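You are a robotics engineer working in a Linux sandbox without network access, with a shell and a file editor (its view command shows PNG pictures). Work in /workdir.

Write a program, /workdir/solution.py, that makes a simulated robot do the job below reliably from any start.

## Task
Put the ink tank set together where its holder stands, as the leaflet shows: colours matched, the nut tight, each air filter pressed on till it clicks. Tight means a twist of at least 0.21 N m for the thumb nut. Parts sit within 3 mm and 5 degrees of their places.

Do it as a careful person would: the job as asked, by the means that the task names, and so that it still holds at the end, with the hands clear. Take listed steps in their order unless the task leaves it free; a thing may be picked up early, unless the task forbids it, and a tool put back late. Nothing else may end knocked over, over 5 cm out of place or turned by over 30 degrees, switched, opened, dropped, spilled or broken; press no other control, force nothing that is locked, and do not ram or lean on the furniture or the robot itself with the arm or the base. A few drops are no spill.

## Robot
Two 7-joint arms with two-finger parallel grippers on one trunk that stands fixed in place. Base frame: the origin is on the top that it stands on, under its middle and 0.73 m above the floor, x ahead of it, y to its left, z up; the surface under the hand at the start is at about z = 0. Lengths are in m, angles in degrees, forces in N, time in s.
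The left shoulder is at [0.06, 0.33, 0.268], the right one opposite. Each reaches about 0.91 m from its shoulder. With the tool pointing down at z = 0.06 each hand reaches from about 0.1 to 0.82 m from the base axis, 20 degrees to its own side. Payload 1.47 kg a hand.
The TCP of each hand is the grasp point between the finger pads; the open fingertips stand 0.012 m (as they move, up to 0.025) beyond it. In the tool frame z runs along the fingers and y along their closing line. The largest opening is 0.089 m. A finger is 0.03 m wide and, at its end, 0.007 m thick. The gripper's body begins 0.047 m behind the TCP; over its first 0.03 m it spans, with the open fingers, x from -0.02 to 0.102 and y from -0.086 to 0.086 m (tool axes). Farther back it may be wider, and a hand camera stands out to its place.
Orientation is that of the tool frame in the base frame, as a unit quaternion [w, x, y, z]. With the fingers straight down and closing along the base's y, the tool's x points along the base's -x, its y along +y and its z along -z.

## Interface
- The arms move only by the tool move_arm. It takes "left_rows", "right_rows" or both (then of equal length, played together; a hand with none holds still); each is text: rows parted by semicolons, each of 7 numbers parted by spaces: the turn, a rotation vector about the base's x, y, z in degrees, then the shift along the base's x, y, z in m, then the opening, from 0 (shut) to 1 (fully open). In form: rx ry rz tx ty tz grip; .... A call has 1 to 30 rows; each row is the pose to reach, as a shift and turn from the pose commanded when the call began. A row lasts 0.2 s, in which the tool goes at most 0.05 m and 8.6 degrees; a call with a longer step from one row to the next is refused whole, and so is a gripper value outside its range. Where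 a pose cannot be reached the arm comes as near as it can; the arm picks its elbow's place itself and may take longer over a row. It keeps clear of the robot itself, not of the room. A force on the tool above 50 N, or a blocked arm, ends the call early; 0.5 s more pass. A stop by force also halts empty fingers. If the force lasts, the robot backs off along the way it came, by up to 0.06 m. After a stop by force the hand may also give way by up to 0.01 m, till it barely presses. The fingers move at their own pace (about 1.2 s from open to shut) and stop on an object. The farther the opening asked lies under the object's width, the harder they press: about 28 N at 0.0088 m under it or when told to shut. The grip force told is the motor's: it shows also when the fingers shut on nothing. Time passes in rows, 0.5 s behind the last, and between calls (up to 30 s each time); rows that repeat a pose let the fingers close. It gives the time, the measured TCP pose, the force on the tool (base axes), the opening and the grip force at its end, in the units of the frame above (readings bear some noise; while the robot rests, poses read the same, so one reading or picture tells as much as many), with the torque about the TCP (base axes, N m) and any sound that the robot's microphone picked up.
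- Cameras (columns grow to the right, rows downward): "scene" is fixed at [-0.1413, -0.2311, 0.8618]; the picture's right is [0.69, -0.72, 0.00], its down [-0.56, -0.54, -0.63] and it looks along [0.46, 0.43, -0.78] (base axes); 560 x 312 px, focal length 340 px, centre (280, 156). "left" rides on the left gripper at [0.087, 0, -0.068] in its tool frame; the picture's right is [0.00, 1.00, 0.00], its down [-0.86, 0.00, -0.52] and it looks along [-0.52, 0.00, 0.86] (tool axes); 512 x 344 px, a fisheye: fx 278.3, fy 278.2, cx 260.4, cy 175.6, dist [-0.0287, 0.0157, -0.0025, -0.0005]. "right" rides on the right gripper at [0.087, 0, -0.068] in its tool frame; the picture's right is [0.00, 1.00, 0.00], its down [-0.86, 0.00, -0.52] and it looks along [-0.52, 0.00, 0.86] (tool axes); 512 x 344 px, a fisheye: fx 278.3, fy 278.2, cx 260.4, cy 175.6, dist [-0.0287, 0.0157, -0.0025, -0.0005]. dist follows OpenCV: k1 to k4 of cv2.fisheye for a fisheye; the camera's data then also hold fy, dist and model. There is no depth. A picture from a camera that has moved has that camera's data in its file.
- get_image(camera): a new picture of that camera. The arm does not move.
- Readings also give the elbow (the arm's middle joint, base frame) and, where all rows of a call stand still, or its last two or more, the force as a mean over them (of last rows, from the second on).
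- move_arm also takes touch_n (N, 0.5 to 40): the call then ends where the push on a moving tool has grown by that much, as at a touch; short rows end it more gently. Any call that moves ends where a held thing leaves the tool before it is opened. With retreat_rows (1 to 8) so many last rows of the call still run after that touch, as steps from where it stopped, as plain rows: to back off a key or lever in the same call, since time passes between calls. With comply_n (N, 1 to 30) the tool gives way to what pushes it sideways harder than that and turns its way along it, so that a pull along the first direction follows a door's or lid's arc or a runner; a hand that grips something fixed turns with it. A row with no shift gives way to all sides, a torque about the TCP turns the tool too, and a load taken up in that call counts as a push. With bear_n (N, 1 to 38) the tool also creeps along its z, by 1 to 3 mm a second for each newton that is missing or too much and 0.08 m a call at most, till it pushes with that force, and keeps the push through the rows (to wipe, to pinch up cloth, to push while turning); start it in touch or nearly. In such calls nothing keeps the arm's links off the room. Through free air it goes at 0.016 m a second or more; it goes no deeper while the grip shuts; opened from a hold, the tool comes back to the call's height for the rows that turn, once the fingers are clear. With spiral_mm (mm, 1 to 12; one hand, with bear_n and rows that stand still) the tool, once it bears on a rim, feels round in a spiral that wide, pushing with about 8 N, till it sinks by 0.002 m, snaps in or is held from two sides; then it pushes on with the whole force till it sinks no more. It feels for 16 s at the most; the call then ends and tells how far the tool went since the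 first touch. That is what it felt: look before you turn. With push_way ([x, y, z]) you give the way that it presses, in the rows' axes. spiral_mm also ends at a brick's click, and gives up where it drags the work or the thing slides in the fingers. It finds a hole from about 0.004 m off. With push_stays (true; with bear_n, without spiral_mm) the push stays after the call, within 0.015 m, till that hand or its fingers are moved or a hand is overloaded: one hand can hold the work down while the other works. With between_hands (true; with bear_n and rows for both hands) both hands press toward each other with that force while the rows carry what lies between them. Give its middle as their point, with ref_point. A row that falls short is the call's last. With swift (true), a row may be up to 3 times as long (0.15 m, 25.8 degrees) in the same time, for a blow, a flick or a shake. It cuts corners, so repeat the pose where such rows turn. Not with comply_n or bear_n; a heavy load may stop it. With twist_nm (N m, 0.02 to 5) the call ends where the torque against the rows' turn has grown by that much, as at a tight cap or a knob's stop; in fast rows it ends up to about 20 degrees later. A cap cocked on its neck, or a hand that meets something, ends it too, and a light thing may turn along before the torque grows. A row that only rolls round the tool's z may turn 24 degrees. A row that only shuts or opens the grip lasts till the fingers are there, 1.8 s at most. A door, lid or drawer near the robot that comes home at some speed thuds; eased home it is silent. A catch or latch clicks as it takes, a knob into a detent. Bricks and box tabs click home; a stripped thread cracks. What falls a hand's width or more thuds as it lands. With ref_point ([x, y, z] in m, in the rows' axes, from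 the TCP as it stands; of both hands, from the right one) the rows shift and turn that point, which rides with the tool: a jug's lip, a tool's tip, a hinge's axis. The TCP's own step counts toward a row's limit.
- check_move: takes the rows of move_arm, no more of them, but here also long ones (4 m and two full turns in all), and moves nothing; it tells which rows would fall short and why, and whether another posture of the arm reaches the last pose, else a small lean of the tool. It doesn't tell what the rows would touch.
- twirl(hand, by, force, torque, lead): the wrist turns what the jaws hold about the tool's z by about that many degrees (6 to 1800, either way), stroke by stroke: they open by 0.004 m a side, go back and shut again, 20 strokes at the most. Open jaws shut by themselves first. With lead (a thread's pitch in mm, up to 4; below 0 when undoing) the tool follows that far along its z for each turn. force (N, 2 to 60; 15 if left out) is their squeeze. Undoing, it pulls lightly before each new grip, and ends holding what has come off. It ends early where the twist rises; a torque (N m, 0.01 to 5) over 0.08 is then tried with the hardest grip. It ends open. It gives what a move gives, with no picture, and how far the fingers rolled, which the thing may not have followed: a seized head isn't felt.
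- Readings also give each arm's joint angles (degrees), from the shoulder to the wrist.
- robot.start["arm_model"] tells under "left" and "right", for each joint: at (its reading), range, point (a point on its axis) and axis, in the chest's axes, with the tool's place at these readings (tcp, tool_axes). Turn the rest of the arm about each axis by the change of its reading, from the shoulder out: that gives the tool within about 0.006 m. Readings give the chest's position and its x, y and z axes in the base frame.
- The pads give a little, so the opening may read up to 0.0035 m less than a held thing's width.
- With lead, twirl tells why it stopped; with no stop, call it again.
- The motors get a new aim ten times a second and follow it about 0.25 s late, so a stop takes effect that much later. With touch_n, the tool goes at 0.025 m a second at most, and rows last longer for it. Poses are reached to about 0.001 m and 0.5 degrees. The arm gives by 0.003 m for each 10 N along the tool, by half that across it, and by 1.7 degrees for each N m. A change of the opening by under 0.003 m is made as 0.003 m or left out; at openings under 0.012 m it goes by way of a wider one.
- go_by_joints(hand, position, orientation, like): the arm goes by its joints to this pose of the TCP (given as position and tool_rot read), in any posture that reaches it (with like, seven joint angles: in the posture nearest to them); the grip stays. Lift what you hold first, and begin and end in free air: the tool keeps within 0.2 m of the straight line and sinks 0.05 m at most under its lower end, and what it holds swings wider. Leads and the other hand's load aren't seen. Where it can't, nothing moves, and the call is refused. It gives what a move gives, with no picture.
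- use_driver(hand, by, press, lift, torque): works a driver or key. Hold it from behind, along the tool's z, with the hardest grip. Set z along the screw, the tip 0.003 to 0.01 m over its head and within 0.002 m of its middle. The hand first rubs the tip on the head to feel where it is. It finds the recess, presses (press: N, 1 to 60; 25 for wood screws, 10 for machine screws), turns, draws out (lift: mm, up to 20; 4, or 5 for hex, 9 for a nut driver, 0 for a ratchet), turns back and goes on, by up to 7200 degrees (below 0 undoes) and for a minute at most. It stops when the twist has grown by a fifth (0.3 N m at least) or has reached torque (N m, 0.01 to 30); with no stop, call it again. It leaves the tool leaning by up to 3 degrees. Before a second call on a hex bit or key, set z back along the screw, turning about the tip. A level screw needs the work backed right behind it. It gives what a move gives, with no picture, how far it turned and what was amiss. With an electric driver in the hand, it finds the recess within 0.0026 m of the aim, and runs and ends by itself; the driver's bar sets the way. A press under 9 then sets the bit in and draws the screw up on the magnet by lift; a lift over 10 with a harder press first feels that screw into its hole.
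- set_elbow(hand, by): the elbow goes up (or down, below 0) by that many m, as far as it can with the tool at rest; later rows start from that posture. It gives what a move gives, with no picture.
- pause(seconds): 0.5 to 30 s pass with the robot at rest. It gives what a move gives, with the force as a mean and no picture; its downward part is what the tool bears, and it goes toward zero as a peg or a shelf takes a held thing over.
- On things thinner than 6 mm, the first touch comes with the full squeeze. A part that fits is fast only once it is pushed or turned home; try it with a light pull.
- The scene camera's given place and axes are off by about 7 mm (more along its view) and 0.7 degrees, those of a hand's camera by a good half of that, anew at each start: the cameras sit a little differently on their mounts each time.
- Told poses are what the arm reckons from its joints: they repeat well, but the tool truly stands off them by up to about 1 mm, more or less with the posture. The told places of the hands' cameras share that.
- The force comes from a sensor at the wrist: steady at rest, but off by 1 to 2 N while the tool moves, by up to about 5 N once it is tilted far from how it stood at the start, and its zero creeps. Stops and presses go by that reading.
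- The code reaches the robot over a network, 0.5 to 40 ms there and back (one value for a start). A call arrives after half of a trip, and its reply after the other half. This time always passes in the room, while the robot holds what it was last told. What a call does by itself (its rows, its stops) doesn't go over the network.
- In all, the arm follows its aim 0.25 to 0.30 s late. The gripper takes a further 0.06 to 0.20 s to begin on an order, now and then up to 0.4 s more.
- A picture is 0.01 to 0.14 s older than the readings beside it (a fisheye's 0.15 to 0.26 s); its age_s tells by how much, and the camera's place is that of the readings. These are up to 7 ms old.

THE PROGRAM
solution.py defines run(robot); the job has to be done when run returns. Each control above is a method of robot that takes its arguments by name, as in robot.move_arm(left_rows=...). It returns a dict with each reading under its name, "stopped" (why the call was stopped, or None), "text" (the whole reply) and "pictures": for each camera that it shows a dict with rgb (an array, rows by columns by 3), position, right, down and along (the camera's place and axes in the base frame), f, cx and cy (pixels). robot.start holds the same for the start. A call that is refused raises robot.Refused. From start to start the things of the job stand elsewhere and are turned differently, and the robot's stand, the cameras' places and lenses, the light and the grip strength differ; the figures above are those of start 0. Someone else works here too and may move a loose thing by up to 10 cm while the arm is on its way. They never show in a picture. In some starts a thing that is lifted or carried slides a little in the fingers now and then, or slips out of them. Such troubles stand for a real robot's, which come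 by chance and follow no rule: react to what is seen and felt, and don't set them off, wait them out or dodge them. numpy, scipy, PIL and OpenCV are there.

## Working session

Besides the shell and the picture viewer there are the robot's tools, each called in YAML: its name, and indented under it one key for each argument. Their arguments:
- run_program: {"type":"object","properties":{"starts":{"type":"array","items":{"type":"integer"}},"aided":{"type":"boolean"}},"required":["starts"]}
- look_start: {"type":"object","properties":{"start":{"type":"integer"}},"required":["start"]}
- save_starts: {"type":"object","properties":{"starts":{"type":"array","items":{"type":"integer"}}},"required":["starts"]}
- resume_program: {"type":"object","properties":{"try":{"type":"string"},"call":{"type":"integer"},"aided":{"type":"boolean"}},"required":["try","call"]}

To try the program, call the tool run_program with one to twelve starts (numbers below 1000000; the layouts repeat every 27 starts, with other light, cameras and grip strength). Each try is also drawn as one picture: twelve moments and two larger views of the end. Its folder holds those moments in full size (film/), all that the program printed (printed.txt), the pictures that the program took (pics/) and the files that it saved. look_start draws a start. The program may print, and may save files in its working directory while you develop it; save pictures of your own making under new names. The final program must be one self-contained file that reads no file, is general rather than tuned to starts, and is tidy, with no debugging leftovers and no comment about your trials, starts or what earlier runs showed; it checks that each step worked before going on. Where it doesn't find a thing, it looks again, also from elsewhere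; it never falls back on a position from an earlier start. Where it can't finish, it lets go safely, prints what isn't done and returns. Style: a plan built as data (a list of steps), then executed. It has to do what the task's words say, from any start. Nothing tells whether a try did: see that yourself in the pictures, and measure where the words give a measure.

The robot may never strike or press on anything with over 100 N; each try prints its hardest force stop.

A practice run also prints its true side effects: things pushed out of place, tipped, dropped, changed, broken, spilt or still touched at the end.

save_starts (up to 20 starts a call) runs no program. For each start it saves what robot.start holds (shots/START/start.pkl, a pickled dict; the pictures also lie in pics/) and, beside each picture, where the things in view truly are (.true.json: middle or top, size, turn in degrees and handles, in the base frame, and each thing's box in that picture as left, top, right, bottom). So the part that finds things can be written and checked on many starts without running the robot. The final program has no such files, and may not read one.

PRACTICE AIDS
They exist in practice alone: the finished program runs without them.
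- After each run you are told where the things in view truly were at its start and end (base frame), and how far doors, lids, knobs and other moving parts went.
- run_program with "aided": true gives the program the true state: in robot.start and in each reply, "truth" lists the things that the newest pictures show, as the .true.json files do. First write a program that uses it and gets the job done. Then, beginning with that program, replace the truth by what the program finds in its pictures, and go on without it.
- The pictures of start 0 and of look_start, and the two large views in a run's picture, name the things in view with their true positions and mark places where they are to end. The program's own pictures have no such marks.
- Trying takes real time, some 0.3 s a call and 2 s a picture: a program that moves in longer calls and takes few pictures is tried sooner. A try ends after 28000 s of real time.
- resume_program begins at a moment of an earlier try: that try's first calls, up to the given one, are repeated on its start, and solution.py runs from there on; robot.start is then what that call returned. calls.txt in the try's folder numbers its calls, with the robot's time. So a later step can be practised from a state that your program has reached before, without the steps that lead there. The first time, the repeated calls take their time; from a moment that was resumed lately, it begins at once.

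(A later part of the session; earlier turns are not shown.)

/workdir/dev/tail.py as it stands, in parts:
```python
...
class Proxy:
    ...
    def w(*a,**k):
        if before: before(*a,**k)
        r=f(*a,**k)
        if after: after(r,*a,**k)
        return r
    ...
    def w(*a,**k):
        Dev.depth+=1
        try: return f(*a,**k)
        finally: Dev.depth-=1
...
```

run_program:
  starts: [28,29,31,32,33,35,38,40,41,42,43,44]
  aided: true

```text
start 28: the program ran to its end; ended at 1723 s after 1016 calls; force stops 0; side effects: none; picture: runs/013_start28/film.png
truly, at the start (base frame, m): cyan ink tank middle [0.434, 0.225, 0.059], turned -65.0 degrees; magenta ink tank middle [0.154, 0.391, 0.05], turned 65.0 degrees; yellow ink tank middle [0.334, 0.515, 0.059], turned -132.0 degrees; black ink tank middle [0.224, 0.512, 0.059], turned 111.0 degrees; clamp bar middle [0.232, -0.065, 0.026], turned -90.0 degrees; cyan air filter middle [0.288, -0.149, 0.02], turned 77.0 degrees; magenta air filter middle [0.375, 0.113, 0.02], turned 145.0 degrees; yellow air filter middle [0.114, 0.151, 0.011], turned -117.0 degrees; black air filter middle [0.356, -0.176, 0.02], turned 69.0 degrees; thumb nut middle [0.305, -0.096, 0.023], turned 176.0 degrees; leaflet middle [0.64, 0.194, 0.133], turned -91.0 degrees; blue project board middle [0.355, 0.175, 0.011], turned -90.0 degrees; tank holder middle [0.262, 0.175, 0.064], turned -90.0 degrees
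truly, at the end (base frame, m): cyan ink tank middle [0.271, 0.253, 0.067], turned -91.0 degrees; magenta ink tank middle [0.271, 0.211, 0.067], turned -90.0 degrees; yellow ink tank middle [0.271, 0.139, 0.067], turned -90.0 degrees; black ink tank middle [0.27, 0.097, 0.067], turned -90.0 degrees; clamp bar middle [0.26, 0.174, 0.102], turned -90.0 degrees; cyan air filter middle [0.261, 0.253, 0.12], turned 52.0 degrees; magenta air filter middle [0.261, 0.211, 0.12], turned -56.0 degrees; yellow air filter middle [0.261, 0.139, 0.12], turned 53.0 degrees; black air filter middle [0.356, -0.176, 0.02], turned 69.0 degrees; thumb nut middle [0.26, 0.175, 0.121], turned 143.0 degrees; box of coloured card middle [-0.005, -0.63, 0.039], turned 180.0 degrees
put the magenta tank into its pocket: the left arm fell short
put the magenta tank into its pocket: the left arm fell short
put the magenta tank into its pocket: the left arm fell short
put the magenta tank into its pocket: the yellow tank is no longer where it was
put the magenta tank into its pocket: the yellow tank is no longer where it was
put the magenta tank into its pocket: the magenta tank is no longer where it was
put the magenta tank into its pocket: the magenta tank is no longer where it was
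put the magenta tank into its pocket: the left arm fell short
lay the clamp bar over the tanks: the black filter is no longer where it was
put the black filter on its tank: no hand gets at the black filter
put the black filter on its tank: no hand gets at the black filter
put the black filter on its tank: no hand gets at the black filter
put the black filter on its tank: no hand gets at the black filter
put the black filter on its tank: the black filter isn't found
Not done: put the black filter on its tank; press the black filter till it clicks; check the finished set

start 29: the program ran to its end; ended at 1085 s after 628 calls; force stops 0; side effects: none; picture: runs/013_start29/film.png
truly, at the start (base frame, m): cyan ink tank middle [0.465, 0.312, 0.059], turned -137.0 degrees; magenta ink tank middle [0.225, 0.404, 0.059], turned -31.0 degrees; yellow ink tank middle [0.451, 0.54, 0.059], turned 169.0 degrees; black ink tank middle [0.137, 0.408, 0.05], turned 131.0 degrees; clamp bar middle [0.232, -0.065, 0.026], turned -90.0 degrees; cyan air filter middle [0.17, -0.109, 0.011], turned -111.0 degrees; magenta air filter middle [0.448, 0.107, 0.02], turned 114.0 degrees; yellow air filter middle [0.13, 0.053, 0.011], turned 101.0 degrees; black air filter middle [0.446, -0.072, 0.02], turned -151.0 degrees; thumb nut middle [0.17, -0.008, 0.014], turned 50.0 degrees; leaflet middle [0.643, 0.152, 0.133], turned -90.0 degrees; blue project board middle [0.355, 0.175, 0.011], turned -90.0 degrees; tank holder middle [0.262, 0.175, 0.064], turned -90.0 degrees
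truly, at the end (base frame, m): cyan ink tank middle [0.269, 0.255, 0.067], turned -94.0 degrees; magenta ink tank middle [0.266, 0.213, 0.067], turned -94.0 degrees; yellow ink tank middle [0.26, 0.142, 0.067], turned -94.0 degrees; black ink tank middle [0.257, 0.1, 0.067], turned -94.0 degrees; clamp bar middle [0.253, 0.179, 0.102], turned -94.0 degrees; cyan air filter middle [0.259, 0.256, 0.12], turned -24.0 degrees; magenta air filter middle [0.256, 0.214, 0.12], turned 112.0 degrees; yellow air filter middle [0.25, 0.143, 0.12], turned -53.0 degrees; black air filter middle [0.247, 0.101, 0.12], turned -156.0 degrees; thumb nut middle [0.253, 0.178, 0.121], turned 105.0 degrees; box of coloured card middle [-0.005, -0.63, 0.039], turned 180.0 degrees
put the cyan tank into its pocket: the cyan tank slipped out of the fingers
put the yellow tank into its pocket: the yellow tank slipped out of the fingers
put the thumb nut on the stud: the holder is no longer where it was
The set is put together.

start 31: the program ran to its end; ended at 1259 s after 707 calls; force stops 1, the hardest at 50 N; side effects: none; picture: runs/013_start31/film.png
truly, at the start (base frame, m): cyan ink tank middle [0.352, 0.307, 0.059], turned -110.0 degrees; magenta ink tank middle [0.254, 0.487, 0.059], turned -93.0 degrees; yellow ink tank middle [0.429, 0.415, 0.059], turned -137.0 degrees; black ink tank middle [0.324, 0.449, 0.059], turned -69.0 degrees; clamp bar middle [0.232, -0.065, 0.026], turned -90.0 degrees; cyan air filter middle [0.289, -0.21, 0.01], turned 3.0 degrees; magenta air filter middle [0.412, 0.051, 0.02], turned 125.0 degrees; yellow air filter middle [0.31, -0.09, 0.02], turned -33.0 degrees; black air filter middle [0.454, -0.079, 0.02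], turned 146.0 degrees; thumb nut middle [0.147, 0.023, 0.014], turned 137.0 degrees; leaflet middle [0.642, 0.175, 0.133], turned -89.0 degrees; blue project board middle [0.355, 0.175, 0.011], turned -90.0 degrees; tank holder middle [0.262, 0.175, 0.064], turned -90.0 degrees
truly, at the end (base frame, m): cyan ink tank middle [0.269, 0.254, 0.067], turned -92.0 degrees; magenta ink tank middle [0.268, 0.211, 0.067], turned -92.0 degrees; yellow ink tank middle [0.264, 0.139, 0.067], turned -93.0 degrees; black ink tank middle [0.262, 0.096, 0.067], turned -92.0 degrees; clamp bar middle [0.255, 0.176, 0.102], turned -93.0 degrees; cyan air filter middle [0.259, 0.254, 0.12], turned 132.0 degrees; magenta air filter middle [0.258, 0.211, 0.12], turned 112.0 degrees; yellow air filter middle [0.254, 0.139, 0.12], turned -39.0 degrees; black air filter middle [0.252, 0.097, 0.12], turned 148.0 degrees; thumb nut middle [0.256, 0.175, 0.121], turned 9.0 degrees; box of coloured card middle [-0.005, -0.63, 0.039], turned 180.0 degrees
put the black tank into its pocket: the black tank slipped out of the fingers
put the thumb nut on the stud: the holder is no longer where it was
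put the thumb nut on the stud: the thumb nut slipped out of the fingers
The set is put together.

start 32: the program ran to its end; ended at 2793 s after 1130 calls; force stops 0; side effects: none; picture: runs/013_start32/film.png
truly, at the start (base frame, m): cyan ink tank middle [0.448, 0.348, 0.059], turned 106.0 degrees; magenta ink tank middle [0.191, 0.542, 0.059], turned -179.0 degrees; yellow ink tank middle [0.347, 0.408, 0.059], turned -77.0 degrees; black ink tank middle [0.154, 0.461, 0.05], turned 68.0 degrees; clamp bar middle [0.232, -0.065, 0.026], turned -90.0 degrees; cyan air filter middle [0.282, -0.142, 0.02], turned -14.0 degrees; magenta air filter middle [0.386, 0.06, 0.02], turned 129.0 degrees; yellow air filter middle [0.295, -0.027, 0.02], turned -168.0 degrees; black air filter middle [0.341, -0.217, 0.01], turned 172.0 degrees; thumb nut middle [0.127, 0.171, 0.014], turned 57.0 degrees; leaflet middle [0.635, 0.175, 0.133], turned -90.0 degrees; blue project board middle [0.355, 0.175, 0.011], turned -90.0 degrees; tank holder middle [0.262, 0.175, 0.064], turned -90.0 degrees
truly, at the end (base frame, m): cyan ink tank middle [0.26, 0.26, 0.067], turned -94.0 degrees; magenta ink tank middle [0.257, 0.218, 0.067], turned -95.0 degrees; yellow ink tank middle [0.252, 0.146, 0.067], turned -95.0 degrees; black ink tank middle [0.249, 0.105, 0.067], turned -94.0 degrees; clamp bar middle [0.244, 0.183, 0.102], turned -94.0 degrees; cyan air filter middle [0.25, 0.261, 0.12], turned 31.0 degrees; magenta air filter middle [0.247, 0.219, 0.12], turned 113.0 degrees; yellow air filter middle [0.242, 0.147, 0.12], turned 132.0 degrees; black air filter middle [0.239, 0.105, 0.12], turned 155.0 degrees; thumb nut middle [0.245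, 0.183, 0.122], turned 40.0 degrees; box of coloured card middle [-0.005, -0.63, 0.039], turned 180.0 degrees
put the cyan tank into its pocket: the cyan tank slipped out of the fingers
put the yellow tank into its pocket: the yellow tank slipped out of the fingers
put the yellow tank into its pocket: the yellow tank slipped out of the fingers
put the thumb nut on the stud: the holder is no longer where it was
tighten the thumb nut: the nut doesn't get tight
tighten the thumb nut: the nut doesn't get tight
tighten the thumb nut: the nut doesn't get tight
put the cyan filter on its tank: the cyan filter doesn't go on
put the magenta filter on its tank: the fingers didn't shut on the magenta filter
put the yellow filter on its tank: the yellow filter doesn't go on
put the black filter on its tank: the black filter doesn't go on
Not done: tighten the thumb nut; check the finished set

start 33: the program ran to its end; ended at 2238 s after 728 calls; force stops 0; side effects: none; picture: runs/013_start33/film.png
truly, at the start (base frame, m): cyan ink tank middle [0.419, 0.163, 0.059], turned 0.0 degrees; magenta ink tank middle [0.137, 0.474, 0.05], turned -177.0 degrees; yellow ink tank middle [0.357, 0.438, 0.059], turned -141.0 degrees; black ink tank middle [0.189, 0.366, 0.059], turned 18.0 degrees; clamp bar middle [0.232, -0.065, 0.026], turned -90.0 degrees; cyan air filter middle [0.279, -0.255, 0.01], turned -33.0 degrees; magenta air filter middle [0.406, 0.097, 0.02], turned -28.0 degrees; yellow air filter middle [0.128, 0.094, 0.011], turned 121.0 degrees; black air filter middle [0.363, -0.173, 0.02], turned 147.0 degrees; thumb nut middle [0.119, 0.154, 0.014], turned -71.0 degrees; leaflet middle [0.637, 0.16, 0.133], turned -89.0 degrees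; blue project board middle [0.355, 0.175, 0.011], turned -90.0 degrees; tank holder middle [0.262, 0.175, 0.064], turned -90.0 degrees
truly, at the end (base frame, m): cyan ink tank middle [0.271, 0.253, 0.067], turned -90.0 degrees; magenta ink tank middle [0.27, 0.211, 0.067], turned -90.0 degrees; yellow ink tank middle [0.27, 0.138, 0.067], turned -90.0 degrees; black ink tank middle [0.27, 0.097, 0.067], turned -91.0 degrees; clamp bar middle [0.26, 0.175, 0.102], turned -90.0 degrees; cyan air filter middle [0.261, 0.253, 0.12], turned -146.0 degrees; magenta air filter middle [0.26, 0.211, 0.12], turned 157.0 degrees; yellow air filter middle [0.26, 0.138, 0.12], turned -59.0 degrees; black air filter middle [0.26, 0.097, 0.12], turned 147.0 degrees; thumb nut middle [0.26, 0.175, 0.121], turned 20.0 degrees; box of coloured card middle [-0.005, -0.63, 0.039], turned 180.0 degrees
put the magenta tank into its pocket: the magenta tank slipped out of the fingers
tighten the thumb nut: the nut doesn't get tight
tighten the thumb nut: the nut doesn't get tight
tighten the thumb nut: the nut doesn't get tight
Not done: tighten the thumb nut; check the finished set

start 35: the program ran to its end; ended at 2433 s after 885 calls; force stops 0; side effects: none; picture: runs/013_start35/film.png
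truly, at the start (base frame, m): cyan ink tank middle [0.363, 0.34, 0.059], turned 12.0 degrees; magenta ink tank middle [0.287, 0.507, 0.059], turned -82.0 degrees; yellow ink tank middle [0.399, 0.473, 0.059], turned 79.0 degrees; black ink tank middle [0.32, 0.423, 0.059], turned 107.0 degrees; clamp bar middle [0.232, -0.065, 0.026], turned -90.0 degrees; cyan air filter middle [0.319, -0.182, 0.02], turned -95.0 degrees; magenta air filter middle [0.384, 0.275, 0.02], turned 67.0 degrees; yellow air filter middle [0.124, -0.008, 0.011], turned -106.0 degrees; black air filter middle [0.407, -0.099, 0.02], turned -115.0 degrees; thumb nut middle [0.166, -0.054, 0.015], turned 90.0 degrees; leaflet middle [0.64, 0.174, 0.133], turned -91.0 degrees; blue project board middle [0.355, 0.175, 0.011], turned -90.0 degrees; tank holder middle [0.262, 0.175, 0.064], turned -90.0 degrees
truly, at the end (base frame, m): cyan ink tank middle [0.27, 0.254, 0.067], turned -88.0 degrees; magenta ink tank middle [0.271, 0.212, 0.067], turned -89.0 degrees; yellow ink tank middle [0.271, 0.139, 0.067], turned -89.0 degrees; black ink tank middle [0.273, 0.097, 0.067], turned -90.0 degrees; clamp bar middle [0.261, 0.176, 0.102], turned 90.0 degrees; cyan air filter middle [0.26, 0.253, 0.12], turned 125.0 degrees; magenta air filter middle [0.261, 0.211, 0.12], turned 72.0 degrees; yellow air filter middle [0.261, 0.139, 0.12], turned 123.0 degrees; black air filter middle [0.263, 0.097, 0.12], turned -115.0 degrees; thumb nut middle [0.261, 0.176, 0.122], turned 143.0 degrees; box of coloured card middle [-0.005, -0.63, 0.039], turned 180.0 degrees
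put the cyan tank into its pocket: the cyan tank slipped out of the fingers
put the thumb nut on the stud: the thumb nut slipped out of the fingers
tighten the thumb nut: the nut doesn't get tight
tighten the thumb nut: the nut doesn't get tight
tighten the thumb nut: the nut doesn't get tight
put the black filter on its tank: the black filter doesn't go on
Not done: tighten the thumb nut; check the finished set

start 38: the program did not end by itself; ended at 57 s after 43 calls; force stops 0; side effects: none; picture: runs/013_start38/film.png
truly, at the start (base frame, m): cyan ink tank middle [0.413, 0.375, 0.059], turned -29.0 degrees; magenta ink tank middle [0.201, 0.438, 0.059], turned -18.0 degrees; yellow ink tank middle [0.377, 0.496, 0.059], turned -121.0 degrees; black ink tank middle [0.114, 0.563, 0.025], turned 63.0 degrees; clamp bar middle [0.232, -0.065, 0.026], turned -90.0 degrees; cyan air filter middle [0.3, -0.145, 0.02], turned 81.0 degrees; magenta air filter middle [0.388, -0.048, 0.02], turned 146.0 degrees; yellow air filter middle [0.305, -0.055, 0.02], turned 180.0 degrees; black air filter middle [0.383, -0.168, 0.02], turned -53.0 degrees; thumb nut middle [0.171, 0.067, 0.014], turned -34.0 degrees; blue project board middle [0.355, 0.175, 0.011], turned -90.0 degrees; tank holder middle [0.262, 0.175, 0.064], turned -90.0 degrees; leaflet middle [0.635, 0.175, 0.133], turned -90.0 degrees
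truly, at the end (base frame, m): cyan ink tank middle [0.413, 0.375, 0.059], turned -29.0 degrees; magenta ink tank middle [0.201, 0.438, 0.059], turned -18.0 degrees; yellow ink tank middle [0.377, 0.496, 0.059], turned -121.0 degrees; black ink tank middle [0.114, 0.563, 0.025], turned 63.0 degrees; clamp bar middle [0.232, -0.065, 0.026], turned -90.0 degrees; cyan air filter middle [0.3, -0.145, 0.02], turned 81.0 degrees; magenta air filter middle [0.388, -0.048, 0.02], turned 146.0 degrees; yellow air filter middle [0.305, -0.055, 0.02], turned 180.0 degrees; black air filter middle [0.383, -0.168, 0.02], turned -53.0 degrees; thumb nut middle [0.171, 0.067, 0.014], turned -34.0 degrees; tank holder middle [0.262, 0.175, 0.064], turned -90.0 degrees; blue project board middle [0.355, 0.175, 0.011], turned -90.0 degrees; leaflet middle [0.635, 0.175, 0.133], turned -90.0 degrees; box of coloured card middle [-0.005, -0.63, 0.039], turned -180.0 degrees

start 40: the program ran to its end; ended at 962 s after 552 calls; force stops 0; side effects: none; picture: runs/013_start40/film.png
truly, at the start (base frame, m): cyan ink tank middle [0.427, 0.126, 0.059], turned 59.0 degrees; magenta ink tank middle [0.219, 0.358, 0.059], turned 179.0 degrees; yellow ink tank middle [0.42, 0.489, 0.059], turned -171.0 degrees; black ink tank middle [0.251, 0.516, 0.059], turned -121.0 degrees; clamp bar middle [0.232, -0.065, 0.026], turned -90.0 degrees; cyan air filter middle [0.305, -0.115, 0.02], turned 180.0 degrees; magenta air filter middle [0.341, 0.107, 0.02], turned -135.0 degrees; yellow air filter middle [0.143, -0.036, 0.01], turned 176.0 degrees; black air filter middle [0.426, -0.053, 0.02], turned -72.0 degrees; thumb nut middle [0.11, 0.235, 0.014],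 turned 82.0 degrees; leaflet middle [0.643, 0.133, 0.133], turned -90.0 degrees; blue project board middle [0.355, 0.175, 0.011], turned -90.0 degrees; tank holder middle [0.262, 0.175, 0.064], turned -90.0 degrees
truly, at the end (base frame, m): cyan ink tank middle [0.271, 0.255, 0.067], turned -88.0 degrees; magenta ink tank middle [0.272, 0.213, 0.067], turned -88.0 degrees; yellow ink tank middle [0.274, 0.141, 0.067], turned -88.0 degrees; black ink tank middle [0.276, 0.099, 0.067], turned -88.0 degrees; clamp bar middle [0.263, 0.176, 0.102], turned 92.0 degrees; cyan air filter middle [0.261, 0.255, 0.12], turned -179.0 degrees; magenta air filter middle [0.262, 0.212, 0.12], turned 131.0 degrees; yellow air filter middle [0.264, 0.141, 0.12], turned 157.0 degrees; black air filter middle [0.266, 0.099, 0.12], turned -70.0 degrees; thumb nut middle [0.263, 0.176, 0.121], turned 83.0 degrees; box of coloured card middle [-0.005, -0.63, 0.039], turned 180.0 degrees
The set is put together.

start 41: the program ran to its end; ended at 2398 s after 840 calls; force stops 0; side effects: none; picture: runs/013_start41/film.png
truly, at the start (base frame, m): cyan ink tank middle [0.412, 0.301, 0.059], turned -167.0 degrees; magenta ink tank middle [0.12, 0.462, 0.017], turned -126.0 degrees; yellow ink tank middle [0.361, 0.431, 0.059], turned 7.0 degrees; black ink tank middle [0.161, 0.369, 0.05], turned 18.0 degrees; clamp bar middle [0.232, -0.065, 0.026], turned -90.0 degrees; cyan air filter middle [0.315, -0.181, 0.02], turned -147.0 degrees; magenta air filter middle [0.404, 0.073, 0.02], turned 25.0 degrees; yellow air filter middle [0.19, 0.188, 0.02], turned 157.0 degrees; black air filter middle [0.416, -0.082, 0.02], turned 127.0 degrees; thumb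 nut middle [0.149, 0.034, 0.014], turned -98.0 degrees; leaflet middle [0.635, 0.175, 0.133], turned -90.0 degrees; blue project board middle [0.355, 0.175, 0.011], turned -90.0 degrees; tank holder middle [0.262, 0.175, 0.064], turned -90.0 degrees
truly, at the end (base frame, m): cyan ink tank middle [0.27, 0.253, 0.067], turned -90.0 degrees; magenta ink tank middle [0.271, 0.211, 0.067], turned -90.0 degrees; yellow ink tank middle [0.27, 0.139, 0.067], turned -90.0 degrees; black ink tank middle [0.271, 0.097, 0.067], turned -90.0 degrees; clamp bar middle [0.261, 0.175, 0.102], turned -90.0 degrees; cyan air filter middle [0.26, 0.253, 0.12], turned -149.0 degrees; magenta air filter middle [0.261, 0.211, 0.12], turned 21.0 degrees; yellow air filter middle [0.26, 0.139, 0.12], turned 59.0 degrees; black air filter middle [0.261, 0.097, 0.12], turned 130.0 degrees; thumb nut middle [0.261, 0.175, 0.122], turned -67.0 degrees; box of coloured card middle [-0.005, -0.63, 0.039], turned 180.0 degrees
put the magenta tank into its pocket: the magenta tank slipped out of the fingers
put the magenta tank into its pocket: the magenta tank slipped out of the fingers
tighten the thumb nut: the nut doesn't get tight
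tighten the thumb nut: the nut doesn't get tight
tighten the thumb nut: the nut doesn't get tight
put the magenta filter on its tank: the fingers didn't shut on the magenta filter
Not done: tighten the thumb nut; check the finished set

start 42: the program ran to its end; ended at 1263 s after 752 calls; force stops 0; side effects: none; picture: runs/013_start42/film.png
truly, at the start (base frame, m): cyan ink tank middle [0.358, 0.115, 0.059], turned 108.0 degrees; magenta ink tank middle [0.304, 0.518, 0.059], turned -49.0 degrees; yellow ink tank middle [0.448, 0.446, 0.059], turned 123.0 degrees; black ink tank middle [0.168, 0.428, 0.056], turned -56.0 degrees; clamp bar middle [0.232, -0.065, 0.026], turned -90.0 degrees; cyan air filter middle [0.305, -0.115, 0.02], turned 180.0 degrees; magenta air filter middle [0.449, -0.046, 0.02], turned 43.0 degrees; yellow air filter middle [0.108, 0.108, 0.011], turned -91.0 degrees; black air filter middle [0.338, -0.157, 0.02], turned 125.0 degrees; thumb nut middle [0.104, 0.026, 0.014], turned -23.0 degrees; leaflet middle [0.635, 0.175, 0.133], turned -90.0 degrees; blue project board middle [0.355, 0.175, 0.011], turned -90.0 degrees; tank holder middle [0.262, 0.175, 0.064], turned -90.0 degrees
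truly, at the end (base frame, m): cyan ink tank middle [0.27, 0.254, 0.067], turned -93.0 degrees; magenta ink tank middle [0.268, 0.212, 0.067], turned -93.0 degrees; yellow ink tank middle [0.264, 0.139, 0.067], turned -93.0 degrees; black ink tank middle [0.262, 0.097, 0.067], turned -93.0 degrees; clamp bar middle [0.256, 0.176, 0.102], turned -93.0 degrees; cyan air filter middle [0.26, 0.255, 0.12], turned 110.0 degrees; magenta air filter middle [0.258, 0.213, 0.12], turned 33.0 degrees; yellow air filter middle [0.254, 0.14, 0.12], turned 148.0 degrees; black air filter middle [0.252, 0.098, 0.12], turned 120.0 degrees; thumb nut middle [0.256, 0.176, 0.121], turned 172.0 degrees; box of coloured card middle [-0.005, -0.63, 0.039], turned 180.0 degrees
put the yellow tank into its pocket: the yellow tank slipped out of the fingers
lay the clamp bar over the tanks: the clamp bar slipped out of the fingers
put the thumb nut on the stud: the holder is no longer where it was
put the thumb nut on the stud: the holder is no longer where it was
The set is put together.

start 43: the program ran to its end; ended at 952 s after 532 calls; force stops 0; side effects: none; picture: runs/013_start43/film.png
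truly, at the start (base frame, m): cyan ink tank middle [0.424, 0.237, 0.059], turned 39.0 degrees; magenta ink tank middle [0.29, 0.478, 0.059], turned -26.0 degrees; yellow ink tank middle [0.41, 0.435, 0.059], turned 119.0 degrees; black ink tank middle [0.274, 0.605, 0.017], turned 132.0 degrees; clamp bar middle [0.232, -0.065, 0.026], turned -90.0 degrees; cyan air filter middle [0.133, -0.143, 0.011], turned -88.0 degrees; magenta air filter middle [0.355, 0.117, 0.02], turned 77.0 degrees; yellow air filter middle [0.17, -0.056, 0.011], turned -178.0 degrees; black air filter middle [0.38, -0.12, 0.02], turned 125.0 degrees; thumb nut middle [0.062, 0.172, 0.014], turned 71.0 degrees; leaflet middle [0.635, 0.137, 0.133], turned -90.0 degrees; blue project board middle [0.355, 0.175, 0.011], turned -90.0 degrees; tank holder middle [0.262, 0.175, 0.064], turned -90.0 degrees
truly, at the end (base frame, m): cyan ink tank middle [0.27, 0.254, 0.067], turned -91.0 degrees; magenta ink tank middle [0.27, 0.212, 0.067], turned -91.0 degrees; yellow ink tank middle [0.269, 0.139, 0.067], turned -91.0 degrees; black ink tank middle [0.268, 0.097, 0.067], turned -91.0 degrees; clamp bar middle [0.259, 0.176, 0.102], turned 89.0 degrees; cyan air filter middle [0.26, 0.254, 0.12], turned 150.0 degrees; magenta air filter middle [0.26, 0.212, 0.12], turned 128.0 degrees; yellow air filter middle [0.259, 0.14, 0.12], turned -92.0 degrees; black air filter middle [0.258, 0.097, 0.12], turned 128.0 degrees; thumb nut middle [0.259, 0.176, 0.121], turned 7.0 degrees; box of coloured card middle [-0.005, -0.63, 0.039], turned 180.0 degrees
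The set is put together.

start 44: the program ran to its end; ended at 427 s after 289 calls; force stops 0; side effects: none; picture: runs/013_start44/film.png
truly, at the start (base frame, m): cyan ink tank middle [0.351, 0.264, 0.059], turned 0.0 degrees; magenta ink tank middle [0.065, 0.439, 0.025], turned 99.0 degrees; yellow ink tank middle [0.315, 0.535, 0.059], turned 10.0 degrees; black ink tank middle [0.256, 0.541, 0.059], turned -167.0 degrees; clamp bar middle [0.182, -0.065, 0.026], turned -90.0 degrees; cyan air filter middle [0.095, -0.122, 0.011], turned 64.0 degrees; magenta air filter middle [0.404, 0.212, 0.02], turned 106.0 degrees; yellow air filter middle [0.096, 0.194, 0.011], turned 87.0 degrees; black air filter middle [0.326, -0.15, 0.02], turned -71.0 degrees; thumb nut middle [0.125, 0.045, 0.014], turned 157.0 degrees; leaflet middle [0.585, 0.175, 0.133], turned -90.0 degrees; blue project board middle [0.305, 0.175, 0.011], turned -90.0 degrees; tank holder middle [0.212, 0.175, 0.064], turned -90.0 degrees
truly, at the end (base frame, m): cyan ink tank middle [0.221, 0.252, 0.067], turned -90.0 degrees; magenta ink tank middle [0.065, 0.439, 0.025], turned 99.0 degrees; yellow ink tank middle [0.221, 0.138, 0.067], turned -90.0 degrees; black ink tank middle [0.219, 0.096, 0.067], turned -90.0 degrees; clamp bar middle [0.182, -0.065, 0.026], turned -90.0 degrees; cyan air filter middle [0.095, -0.122, 0.011], turned 64.0 degrees; magenta air filter middle [0.404, 0.212, 0.02], turned 106.0 degrees; yellow air filter middle [0.096, 0.194, 0.011], turned 87.0 degrees; black air filter middle [0.326, -0.15, 0.02], turned -71.0 degrees; thumb nut middle [0.125, 0.045, 0.014], turned 157.0 degrees
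put the magenta tank into its pocket: the left arm fell short
put the magenta tank into its pocket: the left arm fell short
put the magenta tank into its pocket: the left arm fell short
put the magenta tank into its pocket: the left arm fell short
put the magenta tank into its pocket: the left arm fell short
put the magenta tank into its pocket: the left arm fell short
put the magenta tank into its pocket: no hand gets at the magenta tank
put the magenta tank into its pocket: no hand gets at the magenta tank
put the magenta tank into its pocket: no hand gets at the magenta tank
put the magenta tank into its pocket: no hand gets at the magenta tank
Not done: put the magenta tank into its pocket; lay the clamp bar over the tanks; put the thumb nut on the stud; tighten the thumb nut; put the cyan filter on its tank; press the cyan filter till it clicks; put the magenta filter on its tank; press the magenta filter till it clicks; put the yellow filter on its tank; press the yellow filter till it clicks; put the black filter on its tank; press the black filter till it clicks; check the finished set
```

```bash
cd /workdir
tail -5 runs/013_start38/printed.txt; tail -5 runs/013_start38/log.txt | cut -c1-200; tail -3 runs/013_start38/calls.txt | cut -c1-200; echo; awk '/STEP put the thumb nut/,/TROUBLE the nut/' runs/013_start33/log.txt | sed -n '10,60p' | cut -c1-210
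```

```text
  31    42   search holder pic 10 10 views: [257.7 178.5 4.9] tilt 0.1 yaw -0.2 q 0.79 sh 0.68
  43    58   search holder pic 14 4 views: [261.9 172.9 9.0] tilt 0.0 yaw 0.4 q 0.68 sh 0.37
  43    58   calibrate [260.2 174.9 9.0] tilt 0.0 yaw -0.2 share 0.83 [1.9 -0.4 -4.9 0.0 2.7 1.5]
  43    58   calibrate [280.3 174.9 9.0] tilt 0.0 yaw 179.8 share 0.61 [1.9 -0.4 -4.9 -0.2 2.4 1.3]
  43    58   inks (1, 2, 3, 4)
41 56.5 s go_by_joints
42 57.5 s pause
43 57.5 s get_image

 304   497     . move_arm  [120.3 147.3 39.0] F [-0.5, -0.9, -0.2] op 0.0292   
 307   501   in hand pic 76 d [0.1 -0.3 0.0] rot 0.0 shares 0.89 0.89
 310   504   in hand pic 77 d [0.0 0.4 0.1] rot 0.0 shares 0.90 0.90
 310   504   watch pic 77 ['holder 0.47/475']
 311   512     . move_arm {'touch_n': 5.0} [417.6 206.3 59.5] F [-0.5, -0.8, -0.6] op 0.0292   
 312   513     . move_arm {'touch_n': 5.0} [417.2 207.6 56.0] F [-0.5, -0.6, -0.5] op 0.0292   
 313   514     . move_arm {'touch_n': 4.0} [417.1 208.4 48.0] F [-0.5, -1.1, 0.2] op 0.0292  the force on the tool changed by as much as was asked; the commanded p 
 314   515     . move_arm  [417.1 208.5 47.9] F [-0.5, -0.9, -0.3] op 0.0413   
 315   517   put down [415.3 214.6 9.0] tilt 0.3 yaw -165.5
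 324   528   search thumb nut pic 80 3 views: [415.1 215.4 9.0] tilt 0.0 yaw -3.9 q 0.57 sh 0.96 | [284.0 229.8 23.8] tilt 90.0 yaw 89.9 q 0.50 sh 0.30
 324   528   move L merit 10.0 w 0.030 up None tool [415.1 215.4 48.7] tilt 180.0 yaw 86.1 held [0.0 0.0 39.7]
 326   533     . move_arm  [414.4 215.4 174.1] F [-0.2, -0.3, -0.8] op 0.0413   
 328   534   watch pic 81 ['holder 0.54/392', 'magenta filter 1.00/65']
 328   534   refine pic 81 r 0.025 d [-0.1 0.5 -0.0] rot [-0.  0. -0.] share 0.95
 329   536     . move_arm  [415.9 216.4 118.1] F [-0.6, -0.4, -0.8] op 0.0413   
 331   537   refine pic 82 r 0.025 d [0.3 -0.1 0.0] rot [-0.   0.   0.2] share 0.86
 332   538     . move_arm  [414.7 215.9 113.4] F [-0.4, -0.2, -0.2] op 0.0413   
 333   542     . move_arm {'touch_n': 5.0} [415.3 215.6 48.5] F [-0.5, -0.6, -0.5] op 0.0413   
 334   543     . move_arm  [415.2 215.4 48.3] F [-0.3, -0.5, -0.4] op 0.0297   
 338   548   in hand pic 83 d [-0.1 -0.1 0.0] rot 0.0 shares 0.92 0.92
 338   548   refine pic 83 r 0.127 d [-0.5 1.3 -0.1] rot [ 0. -0. -0.] share 0.60
 339   550     . move_arm {'touch_n': 5.0} [259.3 175.2 171.7] F [-0.2, -0.4, -0.5] op 0.0297   
 341   551   in hand pic 84 d [-0.0 0.2 0.2] rot 0.0 shares 0.89 0.89
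 341   551   refine pic 84 r 0.127 d [0.0 -0.1 -0.1] rot [ 0.  -0.   0.1] share 0.59
 342   552     . move_arm  [259.5 175.0 165.3] F [-0.1, -0.8, -0.8] op 0.0297   
 343   553     . move_arm  [259.5 175.0 164.8] F [-0.2, -0.6, -0.4] op 0.0297   
 344   555     . move_arm {'touch_n': 5.0} [259.6 175.0 152.6] F [-0.6, -0.2, -0.3] op 0.0297  the force on the tool changed by as much as was asked; the commanded p 
 345   560     . move_arm {'bear_n': 9, 'spiral_mm': 4} [259.7 175.1 152.6] F [-0.3, -0.8, 0.0] op 0.0297  it sank and bears again, or is held from two sides; the commanded pose ['the left tool went since the f
 346   561     . move_arm {'touch_n': 5.0} [259.7 175.1 152.6] F [-0.1, -0.4, 0.0] op 0.0297  the force on the tool changed by as much as was asked; the commanded p 
 346   561   lowered True off [0.3 -0.1 5.3] rest 6.5
 347   562     . move_arm  [259.7 175.1 152.5] F [0.0, -0.5, -0.2] op 0.0421   
 348   564     . move_arm  [259.5 175.4 202.4] F [-0.3, -0.3, -0.6] op 0.0421   
 350   565   refine pic 85 r 0.127 d [-0.1 0.2 0.2] rot [-0. -0. -0.] share 0.66
 350   565   seated thumb nut False 0.18
 350   565   seated thumb nut True 0.88
 350   565 STEP tighten the thumb nut
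 353   567   refine pic 86 r 0.131 d [0.4 -0.2 -0.1] rot [ 0.  -0.   0.1] share 0.57
 354   568     . move_arm  [259.6 175.3 173.2] F [-0.1, -0.6, -0.5] op 0.0421   
 355   570     . move_arm {'touch_n': 5.0} [259.7 175.0 153.7] F [0.0, -0.4, -0.5] op 0.0421   
 356   613     . twirl {'by': 720, 'lead': 1.0, 'torque': 0.3, 'force': 20} [259.5 174.8 152.8] F [-0.1, -0.5, -0.2] op 0.044   ['fingers rolled: 720.0']
 357   665     . twirl {'by': 720, 'lead': 1.0, 'torque': 0.3, 'force': 20} [259.6 175.1 152.7] F [-0.3, -0.8, 0.0] op 0.0435   ['fingers rolled: 720.0']
 358   717     . twirl {'by': 720, 'lead': 1.0, 'torque': 0.3, 'force': 20} [260.3 175.2 153.1] F [-0.3, -0.7, -0.2] op 0.0432   ['fingers rolled: 720.0']
 359   734     . twirl {'by': 720, 'lead': 1.0, 'torque': 0.3, 'force': 20} [260.7 175.1 153.7] F [-0.3, -0.6, 0.0] op 0.0424  the twist at the wrist rose to the torque asked for ['fingers rolled: 42.0']
 360   735     . move_arm  [260.7 175.1 153.7] F [-0.9, 0.8, 0.3] op 0.0284   
 361   737     . move_arm {'twist_nm': 0.25} [260.7 175.1 153.9] F [0.7, -1.5, -0.3] op 0.0284  the torque grew by the amount asked; the commanded pose is now the mea 
 362   738     . move_arm  [260.7 175.1 153.9] F [-0.1, -0.6, -0.2] op 0.0405   
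 363   771     . twirl {'by': -360, 'lead': -1.0, 'force': 40} [259.6 175.1 155.0] F [-0.3, -0.9, 0.0] op 0.0424   ['fingers rolled: -360.0']
 364   799     . twirl {'by': 720, 'lead': 1.0, 'torque': 0.3, 'force': 20} [260.5 175.1 155.3] F [-0.3, -0.9, -0.2] op 0.0432  the twist at the wrist rose to the torque asked for ['fingers rolled: 313.0']
 365   800     . move_arm  [260.6 175.1 155.3] F [0.0, -1.1, 0.0] op 0.0284   
 366   802     . move_arm {'twist_nm': 0.25} [260.6 175.1 155.3] F [0.0, -1.0, 0.1] op 0.0284  the torque grew by the amount asked; the commanded pose is now the mea 
 367   803     . move_arm  [260.5 175.1 155.2] F [-0.2, -0.9, -0.1] op 0.04   
```

```bash
cd /workdir; for s in 29 31 32 35 40 41 42 43 28; do echo == $s; awk '/STEP tighten/,/STEP put the cyan filter/' runs/013_start$s/log.txt | grep -E "twirl|twist_nm" | head -12 | sed "s/{'by': 720, 'lead': 1.0, 'torque': 0.3, 'force': 20}//" | cut -c1-170 | awk '{$1="";print}' | sed 's/F \[[^]]*\]//'; done
```

```text
== 29
 671 . twirl [252.7 178.3 151.0]  op 0.044 ['fingers rolled: 720.0']
 721 . twirl [252.5 177.9 149.2]  op 0.044 ['fingers rolled: 720.0']
 776 . twirl [252.4 178.4 147.6]  op 0.044 ['fingers rolled: 720.0']
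 790 . twirl [252.6 178.9 147.7]  op 0.044 the twist at the wrist rose to the torque asked for ['fingers rolled: 27.0']
 793 . move_arm {'twist_nm': 0.25} [252.6 178.9 147.7]  op 0.0296 the torque grew by the amount asked; the commanded pose is now the mea
== 31
 785 . twirl [255.0 175.5 151.4]  op 0.0439 ['fingers rolled: 720.0']
 837 . twirl [254.6 175.9 150.1]  op 0.0439 ['fingers rolled: 720.0']
 890 . twirl [254.8 175.7 148.6]  op 0.0439 ['fingers rolled: 720.0']
 906 . twirl [254.7 175.7 149.1]  op 0.0439 the twist at the wrist rose to the torque asked for ['fingers rolled: 82.0']
 908 . move_arm {'twist_nm': 0.25} [254.8 175.7 149.1]  op 0.0288 the torque grew by the amount asked; the commanded pose is now the mea
== 32
 812 . twirl [245.0 182.6 152.9]  op 0.0439 ['fingers rolled: 720.0']
 862 . twirl [244.3 182.6 151.8]  op 0.0437 ['fingers rolled: 720.0']
 913 . twirl [244.4 182.4 150.9]  op 0.0437 ['fingers rolled: 720.0']
 936 . twirl [244.1 182.8 151.0]  op 0.0437 the twist at the wrist rose to the torque asked for ['fingers rolled: 26.0']
 938 . move_arm {'twist_nm': 0.25} [244.1 182.8 151.0]  op 0.0289 the torque grew by the amount asked; the commanded pose is now the mea
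 972 . twirl {'by': -360, 'lead': -1.0, 'force': 40} [243.8 182.8 152.1]  op 0.0424 ['fingers rolled: -360.0']
 1000 . twirl [243.6 182.8 151.6]  op 0.0424 the twist at the wrist rose to the torque asked for ['fingers rolled: 337.0']
 1003 . move_arm {'twist_nm': 0.25} [243.6 182.8 151.6]  op 0.0289 the torque grew by the amount asked; the commanded pose is now the mea
 1048 . twirl {'by': -360, 'lead': -1.0, 'force': 40} [244.0 182.6 153.0]  op 0.0424 ['fingers rolled: -360.0']
 1077 . twirl [243.5 182.5 153.3]  op 0.0432 the twist at the wrist rose to the torque asked for ['fingers rolled: 322.0']
 1080 . move_arm {'twist_nm': 0.25} [243.5 182.5 153.3]  op 0.0283 the torque grew by the amount asked; the commanded pose is now the mea
 1114 . twirl {'by': -360, 'lead': -1.0, 'force': 40} [242.7 183.4 156.4]  op 0.0432 ['fingers rolled: -360.0']
== 35
 702 . twirl [259.9 174.6 152.3]  op 0.0441 ['fingers rolled: 720.0']
 753 . twirl [259.7 175.1 151.2]  op 0.0441 ['fingers rolled: 720.0']
 806 . twirl [259.5 175.0 151.2]  op 0.0437 ['fingers rolled: 720.0']
 820 . twirl [259.5 175.0 152.0]  op 0.0437 the twist at the wrist rose to the torque asked for ['fingers rolled: 34.0']
 825 . move_arm {'twist_nm': 0.25} [259.6 175.1 152.5]  op 0.0289 the torque grew by the amount asked; the commanded pose is now the mea
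 858 . twirl {'by': -360, 'lead': -1.0, 'force': 40} [259.6 175.2 154.9]  op 0.0433 ['fingers rolled: -360.0']
 886 . twirl [259.9 175.0 154.3]  op 0.0425 the twist at the wrist rose to the torque asked for ['fingers rolled: 322.0']
 889 . move_arm {'twist_nm': 0.25} [259.9 175.0 154.3]  op 0.0285 the torque grew by the amount asked; the commanded pose is now the mea
 923 . twirl {'by': -360, 'lead': -1.0, 'force': 40} [259.8 175.6 155.3]  op 0.0425 ['fingers rolled: -360.0']
 951 . twirl [259.5 175.1 155.6]  op 0.0433 the twist at the wrist rose to the torque asked for ['fingers rolled: 336.0']
 954 . move_arm {'twist_nm': 0.25} [259.6 175.1 155.6]  op 0.0285 the torque grew by the amount asked; the commanded pose is now the mea
 988 . twirl {'by': -360, 'lead': -1.0, 'force': 40} [259.5 175.1 156.5]  op 0.0421 ['fingers rolled: -360.0']
== 40
 512 . twirl [260.2 175.0 152.4]  op 0.0441 ['fingers rolled: 720.0']
 564 . twirl [260.4 175.3 150.2]  op 0.0441 ['fingers rolled: 720.0']
 615 . twirl [260.3 175.5 149.6]  op 0.0441 ['fingers rolled: 720.0']
 630 . twirl [260.1 175.6 150.1]  op 0.0441 the twist at the wrist rose to the torque asked for ['fingers rolled: 27.0']
 633 . move_arm {'twist_nm': 0.25} [260.2 175.5 150.1]  op 0.0293 the torque grew by the amount asked; the commanded pose is now the mea
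== 41
 643 . twirl [260.0 174.6 151.7]  op 0.0441 ['fingers rolled: 720.0']
 694 . twirl [259.8 174.5 151.1]  op 0.0441 ['fingers rolled: 720.0']
 746 . twirl [260.0 175.1 150.9]  op 0.0437 ['fingers rolled: 720.0']
 762 . twirl [260.6 174.8 151.7]  op 0.0437 the twist at the wrist rose to the torque asked for ['fingers rolled: 49.0']
 764 . move_arm {'twist_nm': 0.25} [260.7 174.9 151.9]  op 0.0289 the torque grew by the amount asked; the commanded pose is now the mea
 791 . twirl {'by': -360, 'lead': -1.0, 'force': 40} [260.7 174.7 153.2]  op 0.0426 ['fingers rolled: -360.0']
 819 . twirl [259.8 175.2 153.0]  op 0.0437 the twist at the wrist rose to the torque asked for ['fingers rolled: 313.0']
 822 . move_arm {'twist_nm': 0.25} [259.8 175.2 153.0]  op 0.0289 the torque grew by the amount asked; the commanded pose is now the mea
 856 . twirl {'by': -360, 'lead': -1.0, 'force': 40} [260.2 174.5 155.4]  op 0.0433 ['fingers rolled: -360.0']
 884 . twirl [259.7 174.5 155.7]  op 0.0422 the twist at the wrist rose to the torque asked for ['fingers rolled: 337.0']
 887 . move_arm {'twist_nm': 0.25} [259.7 174.4 155.6]  op 0.0285 the torque grew by the amount asked; the commanded pose is now the mea
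 930 . twirl {'by': -360, 'lead': -1.0, 'force': 40} [260.7 173.3 160.9]  op 0.0 the grip shut on nothing ['fingers rolled: -316.0']
== 42
 851 . twirl [254.2 177.3 150.2]  op 0.0443 ['fingers rolled: 720.0']
 893 . twirl [254.4 177.3 148.9]  op 0.0439 ['fingers rolled: 720.0']
 944 . twirl [254.0 177.2 147.3]  op 0.0439 ['fingers rolled: 720.0']
 968 . twirl [254.0 177.2 147.6]  op 0.0439 the twist at the wrist rose to the torque asked for ['fingers rolled: 46.0']
 971 . move_arm {'twist_nm': 0.25} [254.0 177.2 147.6]  op 0.0292 the torque grew by the amount asked; the commanded pose is now the mea
== 43
 544 . twirl [258.5 176.0 152.6]  op 0.0441 ['fingers rolled: 720.0']
 595 . twirl [258.5 175.7 151.1]  op 0.0441 ['fingers rolled: 720.0']
 647 . twirl [258.9 176.3 150.3]  op 0.0441 ['fingers rolled: 720.0']
 662 . twirl [258.7 176.7 150.1]  op 0.0437 the twist at the wrist rose to the torque asked for ['fingers rolled: 27.0']
 665 . move_arm {'twist_nm': 0.25} [258.8 176.7 150.1]  op 0.0293 the torque grew by the amount asked; the commanded pose is now the mea
== 28
 878 . twirl [260.4 176.0 152.3]  op 0.044 ['fingers rolled: 720.0']
 930 . twirl [260.2 175.3 150.5]  op 0.044 ['fingers rolled: 720.0']
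 983 . twirl [260.1 175.2 149.1]  op 0.044 ['fingers rolled: 720.0']
 997 . twirl [260.1 175.3 149.2]  op 0.044 the twist at the wrist rose to the torque asked for ['fingers rolled: 26.0']
 1000 . move_arm {'twist_nm': 0.25} [260.1 175.3 149.2]  op 0.0292 the torque grew by the amount asked; the commanded pose is now the mea
```

```bash
cd /workdir; free -m; cat /sys/fs/cgroup/memory.max /sys/fs/cgroup/memory.events /sys/fs/cgroup/memory.peak 2>/dev/null; nproc; ls -la runs/013_start38 | head -12; /usr/bin/time -v python dev/replay.py runs/013_start38 2>&1 | grep -E "replay|looks|Error|Maximum res|Elapsed|line"
```

```text
               total        used        free      shared  buff/cache   available
Mem:            3984         342        3487          13         380        3642
Swap:              0           0           0
2
total 5292
drwxr-xr-x  4 agent agent    4096 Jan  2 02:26 .
drwxr-xr-x 38 agent agent    4096 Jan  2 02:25 ..
-rw-r--r--  1 agent agent 4044831 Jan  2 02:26 calls.pkl
-rw-r--r--  1 agent agent     836 Jan  1  1970 calls.txt
drwxr-xr-x  2 agent agent    4096 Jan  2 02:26 film
-rw-r--r--  1 agent agent 1250005 Jan  1  1970 film.png
-rw-r--r--  1 agent agent     543 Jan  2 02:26 log.txt
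drwxr-xr-x  2 agent agent    4096 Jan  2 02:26 pics
-rw-r--r--  1 agent agent       0 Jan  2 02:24 printed.txt
-rw-r--r--  1 agent agent   93216 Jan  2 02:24 solution.py
bash: line 185: /usr/bin/time: No such file or directory
```

```bash
cd /workdir; cat > dev/tr.py <<'EOF'
"""tr.py RUN name...: print changes of the true poses over the calls"""
import sys,pickle
def calls(tag):
    f=open(f'/workdir/runs/{tag}/calls.pkl','rb')
    while True:
        try: yield pickle.load(f)
        except EOFError: return
if __name__=='__main__':
    last={}
    for k,(n,kw,o) in enumerate(calls(sys.argv[1])):
        if isinstance(o,dict) and o.get('truth'):
            T=o['truth']
            if isinstance(T,dict): T=T.get('things',T)
            for t in T:
                if any(all(x in t['name'] for x in w.split('_')) for w in sys.argv[2:]):
                    s=(t['centre'],t['yaw'],t['tilt'])
                    if last.get(t['name'])!=s: print(k,n,t['name'],*s); last[t['name']]=s
EOF
for s in 29 31 32 42; do echo == $s; python dev/tr.py 013_start$s holder; grep -E "STEP|TROUBLE" runs/013_start$s/log.txt | grep -B3 -A1 "holder is no" | cut -c1-100; done
```

```text
== 29
0 start tank holder [0.262, 0.175, 0.064] -90.0 0
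327 move_arm tank holder [0.261, 0.176, 0.064] -91.0 0
338 move_arm tank holder [0.255, 0.178, 0.064] -94.0 0
402 twirl tank holder [0.254, 0.179, 0.064] -94.0 0
493 move_arm tank holder [0.254, 0.178, 0.064] -94.0 0
511 move_arm tank holder [0.254, 0.178, 0.064] -95.0 0
545 move_arm tank holder [0.254, 0.178, 0.064] -94.0 0
610 move_arm tank holder [0.255, 0.178, 0.064] -94.0 0
 199   315 STEP put the black tank into its pocket
 263   416 STEP lay the clamp bar over the tanks
 297   459 STEP put the thumb nut on the stud
 340   543 TROUBLE the holder is no longer where it was
 394   621 STEP tighten the thumb nut
== 31
0 start tank holder [0.262, 0.175, 0.064] -90.0 0
103 move_arm tank holder [0.261, 0.175, 0.064] -90.0 0
272 move_arm tank holder [0.26, 0.175, 0.064] -90.0 0
279 move_arm tank holder [0.257, 0.175, 0.064] -92.0 0
455 twirl tank holder [0.257, 0.176, 0.064] -92.0 0
591 move_arm tank holder [0.257, 0.175, 0.064] -92.0 0
627 move_arm tank holder [0.258, 0.175, 0.064] -92.0 0
 167   289 TROUBLE the black tank slipped out of the fingers
 208   340 STEP lay the clamp bar over the tanks
 242   385 STEP put the thumb nut on the stud
 284   467 TROUBLE the holder is no longer where it was
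 296   484 TROUBLE the thumb nut slipped out of the fingers
== 32
0 start tank holder [0.262, 0.175, 0.064] -90.0 0
412 move_arm tank holder [0.261, 0.176, 0.064] -91.0 0
415 move_arm tank holder [0.26, 0.176, 0.064] -92.0 0
418 move_arm tank holder [0.247, 0.182, 0.064] -94.0 0
481 twirl tank holder [0.246, 0.182, 0.064] -94.0 0
482 twirl tank holder [0.247, 0.182, 0.064] -94.0 0
487 twirl tank holder [0.246, 0.182, 0.064] -94.0 0
493 twirl tank holder [0.247, 0.182, 0.064] -94.0 0
525 twirl tank holder [0.247, 0.183, 0.064] -94.0 0
 259   405 STEP put the black tank into its pocket
 318   504 STEP lay the clamp bar over the tanks
 352   546 STEP put the thumb nut on the stud
 420   680 TROUBLE the holder is no longer where it was
 474   761 STEP tighten the thumb nut
== 42
0 start tank holder [0.262, 0.175, 0.064] -90.0 0
357 move_arm tank holder [0.257, 0.176, 0.064] -93.0 0
531 twirl tank holder [0.257, 0.177, 0.064] -93.0 0
722 move_arm tank holder [0.258, 0.176, 0.064] -93.0 0
 260   418 STEP lay the clamp bar over the tanks
 281   446 TROUBLE the clamp bar slipped out of the fingers
 325   505 STEP put the thumb nut on the stud
 367   577 TROUBLE the holder is no longer where it was
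 506   779 TROUBLE the holder is no longer where it was
 524   800 STEP tighten the thumb nut
```

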